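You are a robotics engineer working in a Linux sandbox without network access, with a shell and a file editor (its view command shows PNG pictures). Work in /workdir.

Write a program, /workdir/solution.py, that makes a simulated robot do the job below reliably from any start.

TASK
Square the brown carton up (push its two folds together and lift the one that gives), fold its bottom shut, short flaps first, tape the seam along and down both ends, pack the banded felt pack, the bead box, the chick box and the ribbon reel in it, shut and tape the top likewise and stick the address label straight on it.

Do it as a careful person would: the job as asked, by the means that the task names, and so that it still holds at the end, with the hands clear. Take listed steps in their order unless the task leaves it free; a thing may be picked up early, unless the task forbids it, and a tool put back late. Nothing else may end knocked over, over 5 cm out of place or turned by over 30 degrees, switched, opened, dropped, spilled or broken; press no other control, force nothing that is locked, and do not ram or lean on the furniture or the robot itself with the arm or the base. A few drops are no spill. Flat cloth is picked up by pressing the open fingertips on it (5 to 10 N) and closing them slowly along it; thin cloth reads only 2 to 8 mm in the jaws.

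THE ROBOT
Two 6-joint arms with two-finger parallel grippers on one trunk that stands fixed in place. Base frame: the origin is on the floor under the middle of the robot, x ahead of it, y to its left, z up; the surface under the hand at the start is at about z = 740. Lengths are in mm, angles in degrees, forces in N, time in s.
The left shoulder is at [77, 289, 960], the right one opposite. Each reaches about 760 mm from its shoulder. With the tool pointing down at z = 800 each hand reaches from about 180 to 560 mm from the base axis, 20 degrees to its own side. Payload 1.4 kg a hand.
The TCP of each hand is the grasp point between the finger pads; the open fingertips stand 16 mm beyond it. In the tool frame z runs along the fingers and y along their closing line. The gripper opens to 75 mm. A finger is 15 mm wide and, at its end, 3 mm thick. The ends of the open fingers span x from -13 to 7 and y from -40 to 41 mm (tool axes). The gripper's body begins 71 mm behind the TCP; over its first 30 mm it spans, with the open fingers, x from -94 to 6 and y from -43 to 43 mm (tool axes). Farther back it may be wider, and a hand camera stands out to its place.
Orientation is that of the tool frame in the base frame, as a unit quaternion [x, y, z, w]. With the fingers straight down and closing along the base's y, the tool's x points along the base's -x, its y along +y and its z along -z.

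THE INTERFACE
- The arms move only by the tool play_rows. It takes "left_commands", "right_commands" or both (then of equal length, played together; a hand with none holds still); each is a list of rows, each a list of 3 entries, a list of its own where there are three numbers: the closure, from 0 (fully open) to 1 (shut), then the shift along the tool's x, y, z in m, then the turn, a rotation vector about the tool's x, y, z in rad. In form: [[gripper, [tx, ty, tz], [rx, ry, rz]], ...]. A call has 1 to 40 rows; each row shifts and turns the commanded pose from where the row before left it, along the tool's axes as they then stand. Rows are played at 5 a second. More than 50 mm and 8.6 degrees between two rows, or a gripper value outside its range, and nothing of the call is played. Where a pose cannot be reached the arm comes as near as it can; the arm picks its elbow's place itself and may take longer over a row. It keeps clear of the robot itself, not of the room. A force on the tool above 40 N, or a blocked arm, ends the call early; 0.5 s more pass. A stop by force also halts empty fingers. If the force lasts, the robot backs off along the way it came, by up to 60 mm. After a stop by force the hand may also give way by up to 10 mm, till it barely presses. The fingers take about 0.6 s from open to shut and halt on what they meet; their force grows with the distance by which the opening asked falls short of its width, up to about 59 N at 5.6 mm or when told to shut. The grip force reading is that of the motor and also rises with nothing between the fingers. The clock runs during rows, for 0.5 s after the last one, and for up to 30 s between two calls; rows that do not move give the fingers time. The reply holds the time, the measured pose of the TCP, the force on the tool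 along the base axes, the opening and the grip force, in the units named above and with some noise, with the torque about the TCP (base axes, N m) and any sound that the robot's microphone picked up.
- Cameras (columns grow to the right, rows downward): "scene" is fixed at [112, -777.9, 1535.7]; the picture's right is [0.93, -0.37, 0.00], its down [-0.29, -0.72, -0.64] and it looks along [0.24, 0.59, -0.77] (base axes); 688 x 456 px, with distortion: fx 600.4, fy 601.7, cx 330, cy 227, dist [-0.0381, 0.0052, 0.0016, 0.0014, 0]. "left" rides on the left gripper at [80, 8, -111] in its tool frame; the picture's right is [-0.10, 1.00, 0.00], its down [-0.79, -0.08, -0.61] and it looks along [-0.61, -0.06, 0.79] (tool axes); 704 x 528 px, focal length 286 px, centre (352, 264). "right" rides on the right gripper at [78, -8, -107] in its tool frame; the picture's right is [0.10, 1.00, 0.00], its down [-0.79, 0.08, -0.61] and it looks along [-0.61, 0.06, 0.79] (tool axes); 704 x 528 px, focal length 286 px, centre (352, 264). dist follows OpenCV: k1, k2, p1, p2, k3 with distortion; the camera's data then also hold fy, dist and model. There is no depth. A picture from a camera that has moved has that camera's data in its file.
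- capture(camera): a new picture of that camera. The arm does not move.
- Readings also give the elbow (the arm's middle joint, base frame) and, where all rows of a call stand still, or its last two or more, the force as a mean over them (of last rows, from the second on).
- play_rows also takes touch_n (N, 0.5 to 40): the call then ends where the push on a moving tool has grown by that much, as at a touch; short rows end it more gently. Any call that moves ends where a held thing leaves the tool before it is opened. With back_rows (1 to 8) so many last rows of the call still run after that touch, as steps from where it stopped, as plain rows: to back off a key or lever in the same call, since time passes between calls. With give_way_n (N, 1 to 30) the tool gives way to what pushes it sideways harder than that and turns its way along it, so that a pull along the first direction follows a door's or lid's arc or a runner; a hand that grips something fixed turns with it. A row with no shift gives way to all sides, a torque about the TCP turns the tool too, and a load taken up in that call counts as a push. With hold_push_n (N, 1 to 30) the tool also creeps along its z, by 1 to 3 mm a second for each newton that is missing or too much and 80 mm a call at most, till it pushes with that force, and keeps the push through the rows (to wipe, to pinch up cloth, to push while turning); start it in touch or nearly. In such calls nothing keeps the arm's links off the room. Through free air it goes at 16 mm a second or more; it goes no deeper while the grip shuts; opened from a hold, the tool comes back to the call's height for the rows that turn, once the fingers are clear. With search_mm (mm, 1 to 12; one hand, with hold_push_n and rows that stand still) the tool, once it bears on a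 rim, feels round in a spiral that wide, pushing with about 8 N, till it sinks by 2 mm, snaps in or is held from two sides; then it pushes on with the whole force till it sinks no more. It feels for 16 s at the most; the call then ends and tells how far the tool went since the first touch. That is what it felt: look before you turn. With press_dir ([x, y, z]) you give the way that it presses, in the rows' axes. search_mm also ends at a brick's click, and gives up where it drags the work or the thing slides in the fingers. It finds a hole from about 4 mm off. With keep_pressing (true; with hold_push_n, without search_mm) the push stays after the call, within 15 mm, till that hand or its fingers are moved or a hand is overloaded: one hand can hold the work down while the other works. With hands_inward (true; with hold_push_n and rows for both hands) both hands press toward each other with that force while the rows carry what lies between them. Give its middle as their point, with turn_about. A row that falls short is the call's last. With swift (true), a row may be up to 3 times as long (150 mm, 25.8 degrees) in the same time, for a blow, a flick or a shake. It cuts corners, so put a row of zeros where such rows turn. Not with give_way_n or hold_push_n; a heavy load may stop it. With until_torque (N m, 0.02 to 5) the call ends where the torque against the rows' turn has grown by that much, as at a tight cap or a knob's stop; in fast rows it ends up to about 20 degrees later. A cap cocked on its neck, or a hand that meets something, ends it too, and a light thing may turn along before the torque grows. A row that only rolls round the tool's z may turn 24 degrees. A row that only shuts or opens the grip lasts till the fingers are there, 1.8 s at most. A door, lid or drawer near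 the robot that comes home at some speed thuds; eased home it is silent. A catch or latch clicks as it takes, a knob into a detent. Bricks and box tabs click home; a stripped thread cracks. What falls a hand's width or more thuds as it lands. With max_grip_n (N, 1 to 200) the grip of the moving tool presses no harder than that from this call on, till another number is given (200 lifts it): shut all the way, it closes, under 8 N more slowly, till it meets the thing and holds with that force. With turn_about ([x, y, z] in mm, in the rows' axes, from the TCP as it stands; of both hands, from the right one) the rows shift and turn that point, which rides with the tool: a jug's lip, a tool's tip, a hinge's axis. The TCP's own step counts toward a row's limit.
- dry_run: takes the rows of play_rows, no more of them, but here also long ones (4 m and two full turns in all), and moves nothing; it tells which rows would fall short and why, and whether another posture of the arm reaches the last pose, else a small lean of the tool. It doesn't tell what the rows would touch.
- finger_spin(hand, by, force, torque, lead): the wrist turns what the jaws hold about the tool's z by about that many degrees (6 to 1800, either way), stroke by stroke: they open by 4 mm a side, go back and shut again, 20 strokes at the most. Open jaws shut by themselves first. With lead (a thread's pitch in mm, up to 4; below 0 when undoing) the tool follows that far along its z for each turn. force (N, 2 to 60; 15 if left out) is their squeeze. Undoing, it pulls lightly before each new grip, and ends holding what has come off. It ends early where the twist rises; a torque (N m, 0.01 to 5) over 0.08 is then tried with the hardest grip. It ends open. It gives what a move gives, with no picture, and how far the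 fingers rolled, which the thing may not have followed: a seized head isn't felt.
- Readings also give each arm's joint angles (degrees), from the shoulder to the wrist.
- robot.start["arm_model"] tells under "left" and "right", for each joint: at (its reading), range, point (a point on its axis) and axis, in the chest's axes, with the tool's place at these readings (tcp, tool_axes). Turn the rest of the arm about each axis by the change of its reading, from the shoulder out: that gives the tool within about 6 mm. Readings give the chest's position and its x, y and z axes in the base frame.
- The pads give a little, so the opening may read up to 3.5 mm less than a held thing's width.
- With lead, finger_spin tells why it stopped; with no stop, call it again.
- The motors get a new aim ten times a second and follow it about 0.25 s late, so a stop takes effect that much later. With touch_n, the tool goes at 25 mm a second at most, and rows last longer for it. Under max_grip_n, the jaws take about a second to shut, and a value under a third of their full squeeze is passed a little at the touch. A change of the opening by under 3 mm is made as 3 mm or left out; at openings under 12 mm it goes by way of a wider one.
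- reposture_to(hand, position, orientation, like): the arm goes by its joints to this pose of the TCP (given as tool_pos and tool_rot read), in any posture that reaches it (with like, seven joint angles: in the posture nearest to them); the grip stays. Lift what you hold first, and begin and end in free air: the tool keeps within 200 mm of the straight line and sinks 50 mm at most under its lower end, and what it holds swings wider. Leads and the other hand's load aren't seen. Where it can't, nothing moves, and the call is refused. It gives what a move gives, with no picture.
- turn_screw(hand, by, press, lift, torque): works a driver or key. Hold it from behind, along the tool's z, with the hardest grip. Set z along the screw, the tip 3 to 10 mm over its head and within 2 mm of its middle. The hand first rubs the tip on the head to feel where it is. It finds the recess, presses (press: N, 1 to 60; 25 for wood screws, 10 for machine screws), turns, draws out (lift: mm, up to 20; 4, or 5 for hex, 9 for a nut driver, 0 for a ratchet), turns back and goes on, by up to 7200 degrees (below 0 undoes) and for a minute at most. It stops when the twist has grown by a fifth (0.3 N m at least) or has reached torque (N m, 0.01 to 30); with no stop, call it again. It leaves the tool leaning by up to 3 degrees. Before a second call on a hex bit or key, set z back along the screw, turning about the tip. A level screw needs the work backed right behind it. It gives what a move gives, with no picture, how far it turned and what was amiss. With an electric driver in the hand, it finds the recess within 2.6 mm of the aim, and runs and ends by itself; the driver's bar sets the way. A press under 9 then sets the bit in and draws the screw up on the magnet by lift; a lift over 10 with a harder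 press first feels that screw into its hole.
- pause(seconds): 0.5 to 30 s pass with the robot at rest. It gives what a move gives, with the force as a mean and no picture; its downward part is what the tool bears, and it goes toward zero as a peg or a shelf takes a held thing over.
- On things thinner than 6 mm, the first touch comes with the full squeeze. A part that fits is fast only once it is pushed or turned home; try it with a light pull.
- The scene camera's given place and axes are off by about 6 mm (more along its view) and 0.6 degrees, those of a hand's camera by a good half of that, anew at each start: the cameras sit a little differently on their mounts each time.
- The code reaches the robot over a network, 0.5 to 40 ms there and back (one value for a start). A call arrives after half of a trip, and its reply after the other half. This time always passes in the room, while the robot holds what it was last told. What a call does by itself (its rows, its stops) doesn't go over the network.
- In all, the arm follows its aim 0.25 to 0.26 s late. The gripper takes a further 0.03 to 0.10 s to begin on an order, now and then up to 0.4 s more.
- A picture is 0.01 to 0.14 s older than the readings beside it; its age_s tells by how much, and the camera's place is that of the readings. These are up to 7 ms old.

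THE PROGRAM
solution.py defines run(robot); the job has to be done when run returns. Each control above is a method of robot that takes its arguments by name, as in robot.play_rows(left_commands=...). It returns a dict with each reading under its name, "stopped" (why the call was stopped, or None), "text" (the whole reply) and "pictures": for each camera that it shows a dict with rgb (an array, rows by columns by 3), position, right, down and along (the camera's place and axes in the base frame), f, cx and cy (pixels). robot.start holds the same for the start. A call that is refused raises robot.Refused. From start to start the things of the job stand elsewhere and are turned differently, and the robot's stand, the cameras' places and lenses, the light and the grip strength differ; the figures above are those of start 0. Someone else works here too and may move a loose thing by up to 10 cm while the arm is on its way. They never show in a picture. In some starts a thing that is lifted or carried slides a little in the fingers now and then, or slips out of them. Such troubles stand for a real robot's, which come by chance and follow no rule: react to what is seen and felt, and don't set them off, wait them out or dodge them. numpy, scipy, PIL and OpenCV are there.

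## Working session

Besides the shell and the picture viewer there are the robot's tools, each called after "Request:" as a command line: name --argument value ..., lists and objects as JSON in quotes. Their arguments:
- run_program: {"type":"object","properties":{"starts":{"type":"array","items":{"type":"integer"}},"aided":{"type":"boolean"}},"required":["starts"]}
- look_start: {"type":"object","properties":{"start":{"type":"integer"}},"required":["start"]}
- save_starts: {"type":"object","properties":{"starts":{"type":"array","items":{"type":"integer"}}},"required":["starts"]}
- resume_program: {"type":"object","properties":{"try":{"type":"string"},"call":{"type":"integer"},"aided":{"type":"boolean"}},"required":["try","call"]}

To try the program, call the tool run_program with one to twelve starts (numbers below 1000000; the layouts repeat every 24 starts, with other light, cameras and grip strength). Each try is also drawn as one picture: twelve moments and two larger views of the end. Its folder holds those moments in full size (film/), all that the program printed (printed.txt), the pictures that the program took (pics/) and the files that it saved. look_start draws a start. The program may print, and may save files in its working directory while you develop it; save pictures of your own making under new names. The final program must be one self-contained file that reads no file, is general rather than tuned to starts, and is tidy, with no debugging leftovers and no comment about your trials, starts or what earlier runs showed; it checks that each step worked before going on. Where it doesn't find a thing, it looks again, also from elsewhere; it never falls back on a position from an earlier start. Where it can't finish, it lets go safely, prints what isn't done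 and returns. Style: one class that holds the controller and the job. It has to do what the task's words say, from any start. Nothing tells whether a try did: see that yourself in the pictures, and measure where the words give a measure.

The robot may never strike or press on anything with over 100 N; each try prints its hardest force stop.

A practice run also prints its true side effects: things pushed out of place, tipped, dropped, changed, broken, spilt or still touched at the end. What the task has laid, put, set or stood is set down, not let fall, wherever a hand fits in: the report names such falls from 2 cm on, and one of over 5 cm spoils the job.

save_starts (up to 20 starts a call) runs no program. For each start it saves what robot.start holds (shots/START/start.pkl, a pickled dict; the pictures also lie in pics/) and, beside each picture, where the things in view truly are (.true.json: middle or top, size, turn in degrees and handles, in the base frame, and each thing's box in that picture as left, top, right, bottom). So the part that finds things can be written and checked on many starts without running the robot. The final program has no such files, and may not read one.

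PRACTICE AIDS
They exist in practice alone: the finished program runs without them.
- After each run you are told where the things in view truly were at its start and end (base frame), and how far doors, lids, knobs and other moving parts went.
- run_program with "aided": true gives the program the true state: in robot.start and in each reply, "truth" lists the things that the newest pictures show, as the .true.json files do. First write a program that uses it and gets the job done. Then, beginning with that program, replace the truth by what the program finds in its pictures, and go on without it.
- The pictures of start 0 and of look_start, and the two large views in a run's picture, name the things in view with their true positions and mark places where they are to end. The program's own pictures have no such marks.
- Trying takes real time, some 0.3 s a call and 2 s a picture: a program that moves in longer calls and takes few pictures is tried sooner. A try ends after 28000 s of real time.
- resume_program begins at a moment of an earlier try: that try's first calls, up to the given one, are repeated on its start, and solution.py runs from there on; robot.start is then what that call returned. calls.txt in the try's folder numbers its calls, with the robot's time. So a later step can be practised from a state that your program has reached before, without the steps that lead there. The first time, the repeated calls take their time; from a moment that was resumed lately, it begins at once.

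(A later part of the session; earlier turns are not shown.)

```bash
cd /workdir; ls; wc -l src/*.py; cat solution.py; echo ------; cat runs/128_start40/log.txt | tail -40; ls runs/128_start40
```

```text
__pycache__
br.py
c0.txt
c1.txt
cal1.py
cal2.py
cal3.py
cal4.py
core.py
dev.py
drift.py
drv_all.py
ed.py
exp.py
fake.py
fd.py
fk.sh
fr.py
geo.py
kin.py
last.sh
lay.py
lg.sh
lib.py
lp.py
lq.py
maps.py
ortho.py
per.py
pics
rs.sh
runs
s_tape.py
sh.py
shots
slips.py
solution.py
sq.py
src
st
start0
sv.py
tape_stats.py
tg.py
tg2.py
tile.py
tj.py
tl.py
tp.py
tq.py
ts.py
tu.py
v
vw.py
x.py
x2.py
x3.py
x4.py
   208 src/10_geometry.py
   129 src/20_carton.py
    37 src/25_gun.py
    32 src/27_goods.py
   241 src/28_sight.py
   403 src/30_control.py
   285 src/35_look.py
   107 src/38_room.py
    70 src/40_square.py
   176 src/50_turn.py
    75 src/60_fold.py
   271 src/70_tape.py
   164 src/80_pack.py
    93 src/85_label.py
   103 src/90_job.py
  2394 total
import sys; sys.path.insert(0,'/workdir')
from x3 import *
class Done(Exception): pass
@guarded
def run(robot):
    g=Dev(robot,None,at=(127,240,40)); g.attempt=1
    def hook(old,lane,along,height,tilt,a,k):
        if along==-55 and tilt==-12:
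            pickle.dump(lane,open('/workdir/st/lane40.pk','wb')); g.dirty=True; g.save(); print('LANE at',g.calls)
            c,B=lane['box']
            def r(s,t,p):
                old(lane,s,ON_TOP,t,-Z,p,mm=8); g.say(s,t,p,'at',f1(B.T@(g.pose('right',None,g.gun_in_hand[0])[0]-c)),g.reading['heard'])
            r(-55,-12,8); r(-25,-22,8)
            I=[look(g,'left',c+B@vec(-70,0,50),200,None,-Z-.7*B[:,0]+.7*B[:,1],g.surroundings())['rgb'][...,::-1]]
            cv2.imwrite('i.png',np.hstack(I)); raise Done
    log_roll(g,hook); g.tape()
------
242 469.6    fit carton 1 x1 0.95 [408 -110 -1 1 90 90 50 51 1 -1 2 -0] d [-0 1 -1]
248 485.2 -145  -3  -3 at [-141.9 6.0 -9.4] F [0.0 -0.4 0.6] sh [0 0 0] None
249 486.3 -134  -3  -3 at [-132.5 0.8 -4.1] F [-0.0 -0.4 0.7] sh [0 0 0] None
250 486.3 gun iou 0.723 area 32954 42914 shift [-0.7 -17.3] true [1 -12 1]
251 488.3 -125  -3  -3 at [-125.5 1.7 -4.7] F [3.2 -0.5 0.9] sh [-3 0 0] None
252 489.2 -125  -3  -3 at [-124.2 1.8 -4.6] F [4.6 -0.8 1.0] sh [-4 0 0] None
253 490.4 -125  -3  -3 at [-122.4 1.7 -5.0] F [6.1 -0.8 1.2] sh [-3 0 0] None
254 491.3 -125  -3  -3 at [-121.3 1.8 -4.6] F [7.1 -1.0 1.3] sh [-4 0 0] None
255 492.2 -125  -3  -3 at [-120.1 1.4 -4.4] F [8.0 -1.2 1.4] sh [-3 0 0] None
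256 493.9 -125  12  -3 at [-122.4 -1.5 10.6] F [5.5 -0.2 2.3] sh [-3 0 0] rip
257 495.4 -125  30  -3 at [-123.5 -1.7 29.7] F [5.0 0.6 2.9] sh [-4 0 0] rip
258 496.5 -125  43  -3 at [-124.1 -1.2 44.0] F [4.5 0.7 2.9] sh [-4 0 0] None
259 498.0 -125  48  -3 at [-118.8 -5.5 57.6] F [1.3 0.5 1.2] sh [-4 0 0] None
260 498.9 -126  58  -3 at [-118.9 -0.4 59.0] F [0.4 0.7 0.9] sh [-4 0 0] None
261 499.7 -118  62  -3 at [-118.0 1.7 59.5] F [0.3 0.9 1.4] sh [-4 0 0] None
262 500.6 -107  62  -3 at [-106.6 1.4 61.9] F [0.1 0.7 1.3] sh [-4 0 0] None
263 501.3 -103  61  -3 at [-104.2 2.3 61.4] F [-0.0 0.0 0.8] sh [-4 0 0] None
264 502.4 -101  61  -3 at [-104.4 1.0 60.7] F [-0.0 -0.1 -1.0] sh [-4 0 -1] None
265 503.8  -97  61  -3 at [-104.3 0.6 59.5] F [0.2 -0.3 -4.0] sh [-4 0 -1] rip
266 505.3  -89  61  -3 at [-101.0 0.4 58.4] F [0.8 -0.4 -6.8] sh [-4 0 -1] None
267 506.6  -78  61  -3 at [-88.9 -1.2 57.9] F [1.2 -0.1 -8.5] sh [-4 0 -1] rip
LANE at 269
270 514.8 -55 -12 8 at [-54.2 -1.4 59.1] rip
  !! 271  {'heard': 'rip, rip'}
271 517.0 -25 -22 8 at [-27.0 -1.6 59.8] rip, rip
FAIL Done() [('roll', 77), ('hook', 15)]
calls.txt
film
film.png
i.png
log.txt
pics
printed.txt
solution.py
state
v242.pkl
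v250.pkl
```

```bash
cd /workdir; cat src/70_tape.py
```

```text
    # ------------------------------------------------------------------ the tape gun

    def gun_grip(self, place, heights):
        """Joint angles of the right arm for the taping grip on the lying gun, at these heights above it."""
        (origin, axes), (point, tool) = lying_gun(place), TAPING_GRIP
        return self.solve("right", origin + apply(axes, point) + times(heights, Z), axes @ tool)

    def grasp_gun(self, planner):
        """Take hold of the handle at the second knot of a way, and tell the way."""
        way = self.approach("gun", lambda: {"right": planner(self.places["gun"])})["right"]
        self.settle("right", way["q"][1])
        if self.attempt < 3 and not self.stays("gun", "right", way["q"][1]) or not 17 < self.jaws("right", 0) < 29:
            self.release_gun(way["q"][:1])
            raise Trouble("the fingers missed the tape gun's handle")
        return way

    def release_gun(self, way_out):
        self.let_go("right", 48)
        self.play({"right": way_out + self.sag["right"]}, mm=20)

    def plan_slide(self, start, goal):
        """A way on which the hand takes the lying gun by its handle and slides it, about its roll, to a place."""
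        along, pitch, roll, side = combinations((-180, -210, -235, -265), range(-40, 41, 10), (-24, -12, 0, 12, 24), (1, -1))
        tool = turn(X, roll) @ frame(times(sin(pitch), X) - times(cos(pitch), Z), times(side, X))
        dislike = np.abs(along + 235) / 60 + np.abs(pitch) / 30 + np.abs(roll) / 3
        others, knots, crowding = self.within_reach("gun", "table"), [], 0
        for share, height, lifted in [(0, 70, 0), (0, 0, 0), *[(share, 6, 1) for share in np.linspace(0, 1, 6)], (1, 0, 0), (1, 70, 0)]:
            origin, axes = gun = lying_gun(between(start, goal, share, ROLL))
            crowding += np.maximum(GUN_BALLS[:, 3] + 10 - block_gaps(origin + GUN_BALLS[:, :3] @ axes.T, others), 0).max()
            knots.append(dict(place=origin + apply(axes, times(along, X) + 32 * Y) + times(height - 2 + lifted * np.abs(roll), Z),
                              axes=axes @ tool, dislike=dislike, blocks=others + [self.blocks["table"], *gun_blocks(gun).values()][:-1]))
        way = self.plan("right", knots, 0 * Z, 48, PARKED, rigid=True, touching=True)
        return way and {**way, "cost": way["cost"] + 2 * crowding, "goal": goal}

    def slide_gun(self, goal):
        """Slide the gun to a place, or as far toward it as the wrist can follow."""

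        def planner(start):
            swing, ways = (goal[2] - start[2] + 180) % 360 - 180, []
            for swing in (swing, swing - 360 * np.sign(swing))[:1 + (abs(swing) > 90)]:
                for share in (1, 0.6, 0.3):
                    way = self.plan_slide(start, between(start, vec(*goal[:2], start[2] + swing), share, ROLL))
                    ways += [(way["cost"] + (1 - share) * (200 + abs(swing)) + abs(swing) / 4, way)] if way else []
            return min(ways, key=lambda entry: entry[0])[1] if ways else None

        if not planner(self.places["gun"]):
            return self.draw_clear("gun", planner)
        way = self.grasp_gun(planner)
        self.follow({"right": way}, range(2, 9), mm=12, deg=4)
        self.note("gun", way["goal"])
        self.release_gun(way["q"][9:])
        if not self.glance("gun", ["right"]):
            self.locate("gun")

    def gun_lies_at(self, goal, mm=20, deg=9):
        first, last = (gun[0] + gun[1] @ ROLL for gun in map(lying_gun, (self.places["gun"], goal)))
        return np.linalg.norm(last - first) < mm and cos(goal[2] - self.places["gun"][2]) > cos(deg)

    def plan_take(self, place):
        """A way to the taping grip, which has the camera toward the gun's nose, and up with the gun."""
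        q = self.gun_grip(place, [70, 0, 40, 90])
        room = min(margin(q).min(), self.clearance("right", q, self.surroundings("gun", "table")).min())
        return dict(q=q, opening=48, room=room) if room > 3 else None

    def handy_place(self):
        """A place near the one at which the gun was found, and from which the hand can take it for taping."""
        start = self.gun_home

        def moved(step):
            return start + step - np.pad(((turn(Z, start[2] + step[2]) - turn(Z, start[2])) @ ROLL)[:2], (0, 1))

        def room(step):
            aside = 0.1 if self.ashore(patch(moved(step), -150, -50, 110)) > 10 else -0.3
            return min((self.plan_take(moved(step)) or {"room": -20})["room"], 18) - np.abs(step) @ vec(0.04, -aside, 0.02)

        return moved(max(np.column_stack(combinations((0, -40, -80), (0, -20), range(-20, 91, 5))), key=room))

    def gun_is_handy(self):
        way = self.plan_take(self.places["gun"])
        return bool(way) and self.gun_lies_at(self.handy_place(), *((40, 20) if way["room"] > 9 else ()))

    def ready_gun(self):
        self.slide_gun(self.handy_place())

    def take_gun(self):
        self.achieve("turn the tape gun to the hand", self.ready_gun, self.gun_is_handy)
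        way = self.grasp_gun(self.plan_take)
        gun = lying_gun(self.places["gun"])
        position, tool = self.pose("right")
        point, axes = TAPING_GRIP
        held = tool.T @ gun[1]
        held = frame(held[:, 2] - Y * held[1, 2], held[:, 0] - Y * held[1, 0])
        self.gun_in_hand = -held @ (gun[1].T @ (position - gun[0]) * vec(1, 0, 1) + point * Y), held
        self.hold("right", "gun", load=np.column_stack([self.gun_in_hand[0] + GUN_BALLS[:, :3] @ held.T, GUN_BALLS[:, 3]]))
        self.gun_sight = self.view("right").mask("gun")
        self.play({"right": way["q"][2:] + self.sag["right"]}, mm=12)
        self.check_gun()

    def check_gun(self):
        """The hand's camera has to show the gun as it did when the jaws had shut on it, but for what a glare may hide."""
        sight = self.view("right").mask("gun")
        less, more = sorted((sight.sum(), self.gun_sight.sum()))
        if (sight & self.gun_sight).sum() < max(0.85 * less, 0.5 * more):
            raise Trouble("the tape gun has slid in the fingers")

    def gun_aim(self, origin, axes, force=0 * Z, weight=GUN_WEIGHT):
        """The aim at which the held gun's roller stands at a place and pushes with a force."""
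        point, held = self.gun_in_hand
        q = self.solve("right", origin, axes @ held.T, point)
        return self.loaded("right", q, force, point) + self.loaded("right", q, weight * Z, point + held @ GUN_MASS) - q

    def lay_gun(self):
        self.places["gun"] = self.handy_place()
        origin, axes = lying_gun(self.places["gun"])
        self.travel({"right": self.gun_aim(origin + 60 * Z, axes)})
        self.play({"right": [self.gun_aim(origin + 8 * Z, axes), self.gun_aim(origin, axes, weight=0)]}, mm=8)
        self.release_gun(self.gun_grip(self.places["gun"], [30, 70]))

    # ------------------------------------------------------------------ taping

    def roll(self, lane, along, height, tilt, into=None, push=0.0, feel=True, mm=6.0):
        """One step of the roller in the plane of the seam: it pushes into a face and keeps its place otherwise.

        The lane holds the carton's pose, the force found so far, how far off its faces were felt and the tape's
        sounds. Tells by how much the roller missed its place.
        """
        centre, axes = lane["box"]
        point = self.gun_in_hand[0]
        place, force = vec(along, 0, height) + lane["shift"], lane["force"]
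        if into is not None:
            place, force = place + GUN_GIVE * into * push, force + into * (push - force @ into)
        aim, holding = [self.gun_aim(centre + axes @ place, axes @ rolling(tilt), axes @ force)], [self.aim["left"]]
        if not (self.play({"right": aim}, mm=mm) or self.play({"right": aim, "left": holding}, mm=mm)):
            raise Trouble("the tape gun was stopped")
        lane["heard"] += re.findall("rip|snap", str(self.reading["heard"]))
        miss = place - axes.T @ (self.pose("right", point=point)[0] - centre)
        if np.linalg.norm(miss / vec(50, 25, 60)) > 1:
            raise Trouble("the tape gun ran off the seam")
        motion = self.jacobian("right", self.angles("right"), point) @ axes
        lane["force"] = force + np.clip(0.8 * np.linalg.solve(1000 * motion.T @ (motion / STIFFNESS[:, None]), miss), -2, 2)
        if into is not None and feel:
            lane["shift"] = np.clip(lane["shift"] - into * (miss @ into), -12, 12)
        return miss

    def roller_angles(self, lane, along, height, tilt):
        centre, axes = lane["box"]
        return self.gun_aim(centre + axes @ vec(along, 0, height), axes @ rolling(tilt), weight=0)

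    def new_lane(self):
        centre, axes = self.box
        return dict(box=(centre, axes * vec(-1, -1, 1)), force=0 * Z, shift=0 * Z, heard=[])

    def hold_flaps(self):
        """The left hand's open fingertips catch both long flaps, shut them near their edges and hold the carton down."""

        def planner():
            blocks = self.surroundings("carton") + [whole_carton(self.box, (FLAP, 0))]
            knots = [hold_knot(self.box, *step, blocks) for step in ((75, 0), (45, 0), (25, 6), (10, 11), (0, 16))]
            beside = self.roller_angles(self.new_lane(), -98, ON_TOP, -5)
            return {"left": self.plan("left", knots, TIP, STROKE, beside, rigid=True, touching=True)}

        ways = self.approach("carton", planner)
        self.track(ways, [3, 4], self.track(ways, [1, 2], gain=0.5, most=20), gain=0.5, most=20, opening=46)
        self.expect(self.box, SHUT, self.bends[5:])

    def plan_hold(self, lane):
        """A way on which the left hand's shut fingertips hold the carton down on its tape, out of the gun's way."""
        centre, axes = self.box
        blocks = self.surroundings("carton") + [whole_carton(self.box, (FLAP, 0))]
        beside = [self.roller_angles(lane, *step) for step in ((90, ON_TOP, -52), (ON_WALL, -3, -52), (ON_WALL, -3, -25))]
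        tools, ways = ATTITUDES[ATTITUDES[:, 2, 2] < -cos(45)], []
        for along, across in ((0, 10), (25, 10), (0, 35), (25, 35), (-20, 35), (0, 55)):
            spot = centre + axes @ vec(along, across, HALF_HEIGHT + CARD / 2)
            knots = [press_knot(spot + height * Z, Z, force, blocks, tools) for height, force in ((40, 0), (3, 0), (0, 15))]
            ways.append(self.plan("left", knots, TIP, 0, dict(q=beside, opening=22), rigid=True, touching=True))
        return min(filter(None, ways), key=lambda way: way["cost"], default=None)

    def lane_room(self, lane):
        """How far the right arm stays from the ends of its joints and from the robot's beam while it tapes."""
        q = np.array([self.roller_angles(lane, *step) for step in (
            (-152, -2, -3), (-ON_WALL, ON_TOP, -3), (5, ON_TOP, -32), (90, ON_TOP, -52), (ON_WALL, ON_TOP, -52), (ON_WALL, -3, -52),
            (ON_WALL, -3, -25), (ON_WALL + 40, 40, -40))])
        return min(margin(q).min(), self.clearance("right", q, [self.blocks["beam"]]).min() + 5)

    def tape_up(self, lane):
        """Stick the tape on the right end wall, roll up it and set the roller on the seam, from above if a flap is in the way."""
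        centre, axes = lane["box"]
        self.travel({"right": self.gun_aim(centre + axes @ vec(-152, 0, -2), axes @ rolling(-3))})
        for along in (-145, -134):
            self.roll(lane, along, -3, -3)
        self.check_gun()
        for push in (3, 4.5, 6, 7, 8):
            if push <= 6 or not lane["heard"]:
                self.roll(lane, -ON_WALL, -3, -3, X, push)
        for height, push in ((12, 5.5), (30, 5), (43, 4.5), (48, 2)):
            self.roll(lane, -ON_WALL, height, -3, X, push, feel=height < 40)
        if lane["heard"][-1:] != ["rip"]:
            raise Trouble("the tape didn't take on the end wall")
        lane["heard"] = ["rip"]
        self.roll(lane, -ON_WALL - 1, 58, -3, X, 1, feel=False)
        for steps in (((-118, 1), (-107, 1), (-103, 0)), ((-112, 0), (-114, 10), (-112, 20), (-104, 24), (-94, 22), (-92, 8))):
            for along, over in steps:
                self.roll(lane, along, ON_TOP + over, -3)
            for along, push in ((-101, 1), (-97, 4), (-89, 7), (-78, 9)):
                miss = self.roll(lane, max(along, steps[-1][0]), ON_TOP, -3, -Z, push)
            if miss[0] < 20:
                return
            lane.update(force=2 * Z, shift=lane["shift"] * X)
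        raise Trouble("the roller doesn't get on to the seam")

    def tape_down(self, lane):
        """Roll over the left edge and down the end wall; tells whether the tape came all this way in one piece."""
        for along, push, ease in ((98, 7, 1), (104, 4, 0.8), (117, 1, 0.6), (119, 1, 1), (121, 1, 1), (123, 1, 1), (125, 1, 1)):
            lane["force"][0] *= ease
            miss = self.roll(lane, along, ON_TOP, -52, -Z, push, feel=False)
            if miss[2] > 6 or along - miss[0] > 113:
                break
        lane["force"][2], lane["shift"][2] = 0, min(lane["shift"][2], 0)
        self.roll(lane, ON_WALL + 2, 50, -52, -X, 0, feel=False)
        for push in (2, 1, 0, 0):
            if self.roll(lane, ON_WALL, 44, -52, -X, push, feel=False)[2] > -7:
                break
        for height, push in ((41, 5), (27, 5.5), (14, 5.5)):
            self.roll(lane, ON_WALL, height, -52, -X, push)
        whole = "snap" not in lane["heard"]
        self.roll(lane, ON_WALL, -1, -52, -X, 5.5)
        return whole

    def cut_tape(self, lane):
        """Tip the blade into the tape till it snaps, and back off."""
        for push in (3.5, 1):
            for height, tilt in ((-1, -44), (-2, -37), (-3, -31), (-3, -25), (0, -18), (2, -12)):
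                if lane["heard"][-1] == "rip":
                    self.roll(lane, ON_WALL, height, tilt, -X, push, feel=False)
            self.roll(lane, ON_WALL + 5, 0, -40, -X, 0, feel=False)
            if lane["heard"][-1] == "snap":
                return self.roll(lane, ON_WALL + 40, 40, -40, mm=12)
        raise Trouble("the tape wasn't cut")

    def tape(self):
        """With the gun in hand, tape up the right end wall, along the seam and down the left end wall, and cut."""
        lane = self.new_lane()
        holding = {"left": self.plan_hold(lane)}
        if not holding["left"] or self.lane_room(lane) < 2:
            raise NoWay("the hands find no way along the seam")
        self.hold_flaps()
        self.tape_up(lane)
        self.lift_off("left", 60 * Z - 50 * self.box[1][:, 0])
        self.park("left")
        for along, tilt in ((-55, -12), (-25, -22), (5, -32), (35, -42), (65, -50), (90, -52)):
            self.roll(lane, along, ON_TOP, tilt, -Z, 8, mm=8)
        self.arrive(holding)
        self.follow(holding, [1, 2])
        whole = self.tape_down(lane)
        self.cut_tape(lane)
        self.lift_off("left", 50 * Z)
        self.park("left")
        if not whole:
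            raise Trouble("the tape broke on the seam")

    def seal(self):
        """Tape the seam, lay the gun down and see whether the tape covers the seam all along."""
        self.bring(self.work, WORK_AZIMUTH)
        self.achieve("take the tape gun", self.take_gun)
        self.tape()
        self.lay_gun()
        colours = self.on_top(self.locate("carton"))
        taped = (np.abs(colours - np.nanmedian(colours)) > 0.08).any(0)
        if min(self.bends[3:5]) < 72 or taped[:, 33:42].mean() < 0.85:
            raise Trouble("the tape doesn't hold the seam")
```

```bash
cd /workdir; cat src/50_turn.py src/90_job.py
```

```text
    # ------------------------------------------------------------------ turning the carton

    def flight(self, start, goal, roll, ends, size):
        """Poses (share of the way, centre, axes) in which the carton goes clear of the table, rolling about its x."""
        (centre, axes), (end_centre, end_axes) = start, goal
        swing = Rotation.from_matrix(end_axes @ (axes @ turn(X, roll)).T).as_rotvec()
        path = [(share, centre + (end_centre - centre) * share,
                 Rotation.from_rotvec(swing * share).as_matrix() @ axes @ turn(X, roll * share))
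                for share in np.linspace(0, 1, 3 + int(abs(roll) / 18))]
        lifts = [TABLE + 20 - lowest_point(whole_carton(box, ends, size)) for _, *box in path]
        return [(share, c + Z * lift, a) for lift, (share, c, a) in zip(lifts, path)]

    def plan_stand(self, hand, start, goal, ends, size, bend=28.0):
        """A way on which one hand takes the lying carton by its upper near flap and stands it up.

        The hand comes from above, so the jaws first bend the flap up; the carton follows as it is lifted.
        """
        centre, axes = start
        hinge = vec(0, CARD / 2 - size[1], -HALF_HEIGHT)
        tilted = axes @ turn(X, -bend)
        taken = centre + axes @ hinge - tilted @ hinge, tilted
        slant, side, along = combinations(range(-72, 73, 6), (1, -1), (-30, -15, 0, 15, 30))
        fingers = times(cos(slant), Z) + times(sin(slant), X)
        grip = frame(fingers, times(side, np.cross(Y, fingers)))
        point = hinge - (FLAP - 12) * Z + times(along, X)
        steps = ([(taken[0] + rise * Z, tilted, back, start) for rise, back in ((-18, 60), (-16, -12), (6, -12))]
                 + [(c, a, 0, (c, a)) for _, c, a in self.flight(taken, goal, bend - 90, ends, size)]
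                 + [(goal[0] - 3 * Z, goal[1], 0, goal), (*goal, 50, goal)])
        knots = [dict(place=c + apply(a, point - back * fingers), axes=a @ grip, dislike=np.abs(along) / 60,
                      blocks=self.surroundings("carton") + tube(box, hinge, ends, size)) for c, a, back, box in steps]
        return self.plan(hand, knots, 0 * Z, 64, PARKED, rigid=True)

    def take_flap(self, hand):
        self.hold(hand, "flap")
        if not 0.8 < self.jaws(hand, 0) < 8:
            raise Trouble("the fingers missed the flap")

    def stand_up(self, goal, ends, size):
        """Stand the lying carton up; its poses go with the size, which tells whether it lies lengthwise or crosswise."""
        twist = turn(Z, -90 * (size is CROSSWISE))
        ways = self.approach("carton", lambda: self.best_hand(
            lambda hand: self.plan_stand(hand, (self.box[0], self.box[1] @ twist), goal, ends, size)))
        (hand, way), = ways.items()
        last = len(way["q"]) - 1
        self.follow(ways, [1, 2])
        self.take_flap(hand)
        self.expect(upright(goal[0], goal[1] @ twist.T), OPEN, self.bends[1:5])
        self.follow(ways, range(3, last), mm=12, deg=4)
        self.let_go(hand, 30)
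        self.follow(ways, [last], mm=12)
        self.locate("carton")

    def stand_bottom_up(self):
        """Stand the open carton where it is to be shut, or so far short of that as its lower end needs to pass the feeder."""
        if self.cramped:
            first_way(self.veer, (-1, 1))
        short = min(self.gap(["feeder"], [patch((*self.work, WORK_AZIMUTH), -140, 140, 130)]), 0)
        place = self.work + LAG + short * heading(WORK_AZIMUTH - 90)[:2]
        self.stand_up(standing(place, WORK_AZIMUTH, HALF_HEIGHT + FLAP + 3), (FLAP, FLAP), OUTSIDE)

    def stand_top_up(self):
        self.stand_up(standing(PACKING[:2], PACKING[2] - 90, HALF_HEIGHT + 5), (FLAP, 2), CROSSWISE)

    def plan_squeeze(self, start, path, spot, squeeze):
        """Ways on which the fingertips hold the tall carton by its long walls while it goes through some poses.

        The poses are crosswise, each with the weight that a hand bears. The fingers hold only with their ends, so they
        have to point nearly straight at the walls.
        """
        steps = ([(*start, 0, gap, force) for gap, force in ((18, 0), (3, 0), (0, squeeze))] + [(*pose, 0, squeeze) for pose in path]
                 + [(*path[-1], gap, 0) for gap in (3, 28)])
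        knots = {hand: [] for hand in SIDE}
        for centre, axes, weight, gap, force in steps:
            blocks = self.surroundings("carton") + [whole_carton((centre, axes), (FLAP, 40), CROSSWISE + 40 * Y)]
            for hand in SIDE:
                out = -SIDE[hand] * axes[:, 0]
                knot = press_knot(centre + out * (CROSSWISE[0] + gap) + axes @ spot, out, force, blocks,
                                  ATTITUDES[ATTITUDES[:, :, 2] @ out < -cos(36)])
                knots[hand].append({**knot, "force": knot["force"] + weight * Z, "dislike": 8 * knot["dislike"]})
        return self.plan_both("squeeze the carton", {hand: dict(knots=knots[hand], point=TIP, opening=0, touching=True) for hand in SIDE})

    def lay_down(self):
        """Both hands lift the carton left of its middle, so that it turns by its own weight, and set it on its right end."""
        self.bring(self.work, WORK_AZIMUTH + 2)
        start = crosswise(self.box)

        def planner(azimuth):
            goal = lying(start[0][:2] + 40 * X[:2], azimuth, CROSSWISE)
            path = [(*pose, 0.5) for _, *pose in self.flight(start, goal, -90, (FLAP, 2), CROSSWISE)]
            return goal, self.plan_squeeze(start, path + [(goal[0] - 2 * Z, goal[1], 0)], vec(0, -55, -5), 8)

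        goal, ways = first_way(planner, (80, 70, 90, 60))
        self.approach("carton", lambda: ways)
        self.expect((goal[0], goal[1] @ turn(Z, 90)), SHUT, OPEN)
        self.follow(ways, range(1, len(ways["left"]["q"])), mm=8, deg=3.5)
        self.locate("carton")

    # ------------------------------------------------------------------ sliding the standing carton

    def plan_shift(self, hand, poses):
        """A way on which one hand takes the carton by a flap that stands up, and slides it; a function gives its poses."""
        folds = dict(zip(FLAPS, self.bends[1:5]))
        slant, side = combinations(range(-60, 61, 6), (1, -1))
        knots = []
        for share, back in [(0, 65), (0, 0), (0.33, 0), (0.67, 0), (1, 0), (1, 65)]:
            box, places, tools = poses(share), [], []
            for name in (name for name in FLAPS if folds[name] < 30):
                point, normal = on_flap(box, name, folds[name], FLAP - 14, off=0)
                fingers = times(cos(slant), unit(crease(box, name)[0] - point)) + times(sin(slant), np.cross(Z, crease(box, name)[1]))
                places.append(point - back * fingers)
                tools.append(frame(fingers, times(side, np.cross(normal, fingers))))
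            knots.append(dict(place=np.vstack(places), axes=np.vstack(tools), dislike=np.tile(np.abs(slant) / 40, len(tools)),
                              blocks=self.surroundings("carton") + open_carton(box, folds)))
        return self.plan(hand, knots, 0 * Z, 40, PARKED, rigid=True)

    def shift(self, place, swing):
        """Slide the carton to a place and turn it: by a flap if one stands up, else by its walls or on its top."""
        centre, axes = self.box

        def poses(share, height=0.0):
            return centre + share * vec(*place - centre[:2], 0) + height * Z, turn(Z, share * swing) @ axes

        if min(self.bends[1:5]) < 30:
            ways = self.approach("carton", lambda: self.best_hand(lambda hand: self.plan_shift(hand, poses)))
            hand, = ways
            self.settle(hand, ways[hand]["q"][1])
            self.take_flap(hand)
            self.follow(ways, [2, 3, 4], mm=10)
            self.let_go(hand, 40)
            self.follow(ways, [5], mm=15)
        elif min(self.bends[5:]) < 30:
            path = [(*crosswise(poses(share)), 0) for share in (0.33, 0.67, 1)]
            ways = first_way(lambda along: self.plan_squeeze(crosswise(self.box), path, vec(0, along, -10), 5), (-30, 0, -60, 30))
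            self.follow(self.approach("carton", lambda: ways), range(1, 8))
        else:
            self.follow(self.approach("carton", lambda: self.plan_drag(
                lambda share: poses(share, HALF_HEIGHT + CARD / 2), TOP_ARMS, 11, 75)), range(1, 8))
        self.expect(poses(1), self.bends[1:5], self.bends[5:], self.bends[0])
        self.locate("carton")

    def prod(self, spot, out, poses):
        """Push the carton with one hand at a spot of its outside, so that it goes through the poses that a function gives."""
        knots = []
        for share, gap, rise in ((0, 40, 150), (0, 25, 0), (0, 4, 0), (0.5, 0, 0), (1, 0, 0), (1, 25, 0), (1, 40, 150)):
            centre, axes = poses(share)
            blocks = self.surroundings("carton") + placed(panels(0, self.bends[1:5], self.bends[5:]), centre, axes)
            knots.append(press_knot(centre + axes @ (spot + gap * out) + rise * Z, axes @ out, 1.5 * (gap == 0), blocks))
        self.follow(self.approach("carton", lambda: self.best_hand(
            lambda hand: self.plan(hand, knots, TIP, 0, PARKED, touching=True))), range(1, 7), mm=12)
        self.expect(poses(1), self.bends[1:5], self.bends[5:], self.bends[0])
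        self.locate("carton")

    def nudge(self, place):
        """Push the standing carton toward a place by the middle of the wall that faces away from it."""
        centre, axes = self.box
        way = axes.T @ vec(*place - centre[:2], 0)
        out = min((X, -X, Y, -Y), key=lambda out: out @ way)
        self.prod(out * OUTSIDE, out, lambda share: (centre + share * axes @ out * (out @ way), axes))

    def veer(self, end):
        """Push the lying carton low down by a flap at its near or far end, so that the near end turns to the left."""
        centre, axes = self.box
        arm = 190 * end * axes[:, 2]
        self.prod(vec(-end * OUTSIDE[0], 52, 95 * end), -end * X,
                  lambda share: (centre - arm + turn(Z, -15 * share) @ arm, turn(Z, -15 * share) @ axes))

    def bring(self, place, azimuth):
        """Bring the carton toward a place unless it is near enough; where the hands found no way it has to be nearer."""
        for _ in range(4):
            centre, axes = self.box
            distance, swing = np.linalg.norm(place - centre[:2]), (azimuth - arctan(axes[1, 0], axes[0, 0]) + 90) % 180 - 90
            if max(distance / 28, abs(swing) / 10) > (0.4 if self.cramped else 1):
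                with suppress(NoWay):
                    first_way(lambda share: self.shift(centre[:2] + share * (place - centre[:2]), share * swing) if share
                              else self.nudge(place), (1, 0.5, 0) if distance > 28 else (1, 0.5))

    # ------------------------------------------------------------------ the job

    def look_round(self):
        """Find all things; what stands behind them is kept clear of as a whole."""
        self.blocks.update(things=(vec(500, 0, TABLE + 40), np.eye(3), vec(450, 900, 45)),
                           back=(vec(800, -250, 885), np.eye(3), vec(190, 330, 145)))
        missing = [name for name, score in self.survey(self.tour(5 * self.attempt)).items() if score < FAIR_MATCH - 0.1]
        if missing:
            self.forget(*TURNS, "carton")
            self.places = {}
            raise Trouble(f"the {missing[0]} can't be found")
        self.forget("things")
        self.gun_home = self.places["gun"]
        self.blocks["back"] = vec(self.places["feeder"][0] + 300, -100, 885), np.eye(3), vec(200, 500, 145)

    def put_down(self, hand):
        """Set down what a hand holds."""
        name, _ = self.held[hand]
        if name == "gun":
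            self.lay_gun()
        elif name in GOODS:
            self.set_down(hand, self.free_places(name, [], self.places[name]))

    def recover(self):
        """After trouble: ease the arms, let go of the carton, draw back, put down what is held and look at the carton."""
        self.play({hand: [self.rest(hand, self.angles(hand))] for hand in SIDE})
        for hand in SIDE:
            if self.held[hand] and self.held[hand][0] == "flap":
                self.let_go(hand, 40)
            self.draw_back(hand)
        self.set_commands()
        for hand in SIDE:
            if self.held[hand]:
                with suppress(Trouble):
                    self.put_down(hand)
        while self.lost:
            with suppress(Trouble):
                self.locate(self.lost.pop())
        if self.places:
            self.locate("carton" if self.box else "flat carton")

    def achieve(self, what, step, reached=None):
        """Do a step till it has reached its end; without a test for that, till it goes through."""
        last = None
        for attempt in range(ATTEMPTS):
            if reached and reached():
                return
            self.attempt, self.cramped, last = attempt, isinstance(last, NoWay), None
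            try:
                step()
                if not reached:
                    return
            except Trouble as trouble:
                print(f"Trouble while trying to {what}: {trouble}.")
                last = trouble
                self.recover()
        if not (reached and reached()):
            raise Stuck(f"{ATTEMPTS} attempts to {what} have failed")

    def stands(self):
        return abs(self.box[1][2, 2]) > 0.7

    def steps(self):
        """The job: for each step its words, its action and, unless it checks itself, a test for its end."""

        def shut(end):
            return [(f"fold the {end}'s short flaps", self.fold_short, lambda: min(self.bends[1:3]) > 22),
                    (f"crease the {end}'s short flaps", self.crease_short, None),
                    (f"fold the {end}'s long flaps", self.fold_long, lambda: min(self.bends[3:5]) > 36),
                    (f"tape the {end}", self.seal, None)]

        return [("find the things", self.look_round, None),
                ("turn the tape gun to the hand", self.ready_gun, self.gun_is_handy),
                ("square the carton up", self.square, lambda: self.box is not None),
                ("stand it bottom up", self.stand_bottom_up, self.stands),
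                *shut("bottom"),
                ("lay the carton down", self.lay_down, lambda: not self.stands()),
                ("stand it top up", self.stand_top_up, self.stands),
                *[(f"pack the {name}", lambda name=name: self.pack(name), None) for name in STOWAGE],
                ("choose a place for the packed carton", lambda: self.choose_work(TOP_WORK), None),
                *shut("top"),
                ("put the tape gun back", lambda: self.slide_gun(self.gun_home), lambda: self.gun_lies_at(self.gun_home)),
                ("stick the label on", self.label, None),
                ("take the hands away", lambda: self.park(*SIDE), None)]

    def work_through(self):
        """Do the job; where it can't be finished, let go safely and tell what is left."""
        steps = self.steps()
        try:
            while steps:
                self.achieve(*steps[0])
                steps.pop(0)
            print("The carton is packed, taped and labelled.")
        except (Trouble, Stuck, self.robot.Refused) as trouble:
            print(f"Giving up: {trouble}. Not done: {'; '.join(step[0] for step in steps)}.")
            for last_step in (self.recover, lambda: self.park(*SIDE)):
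                with suppress(Trouble, self.robot.Refused):
                    last_step()


def run(robot):
    Packer(robot).work_through()
```

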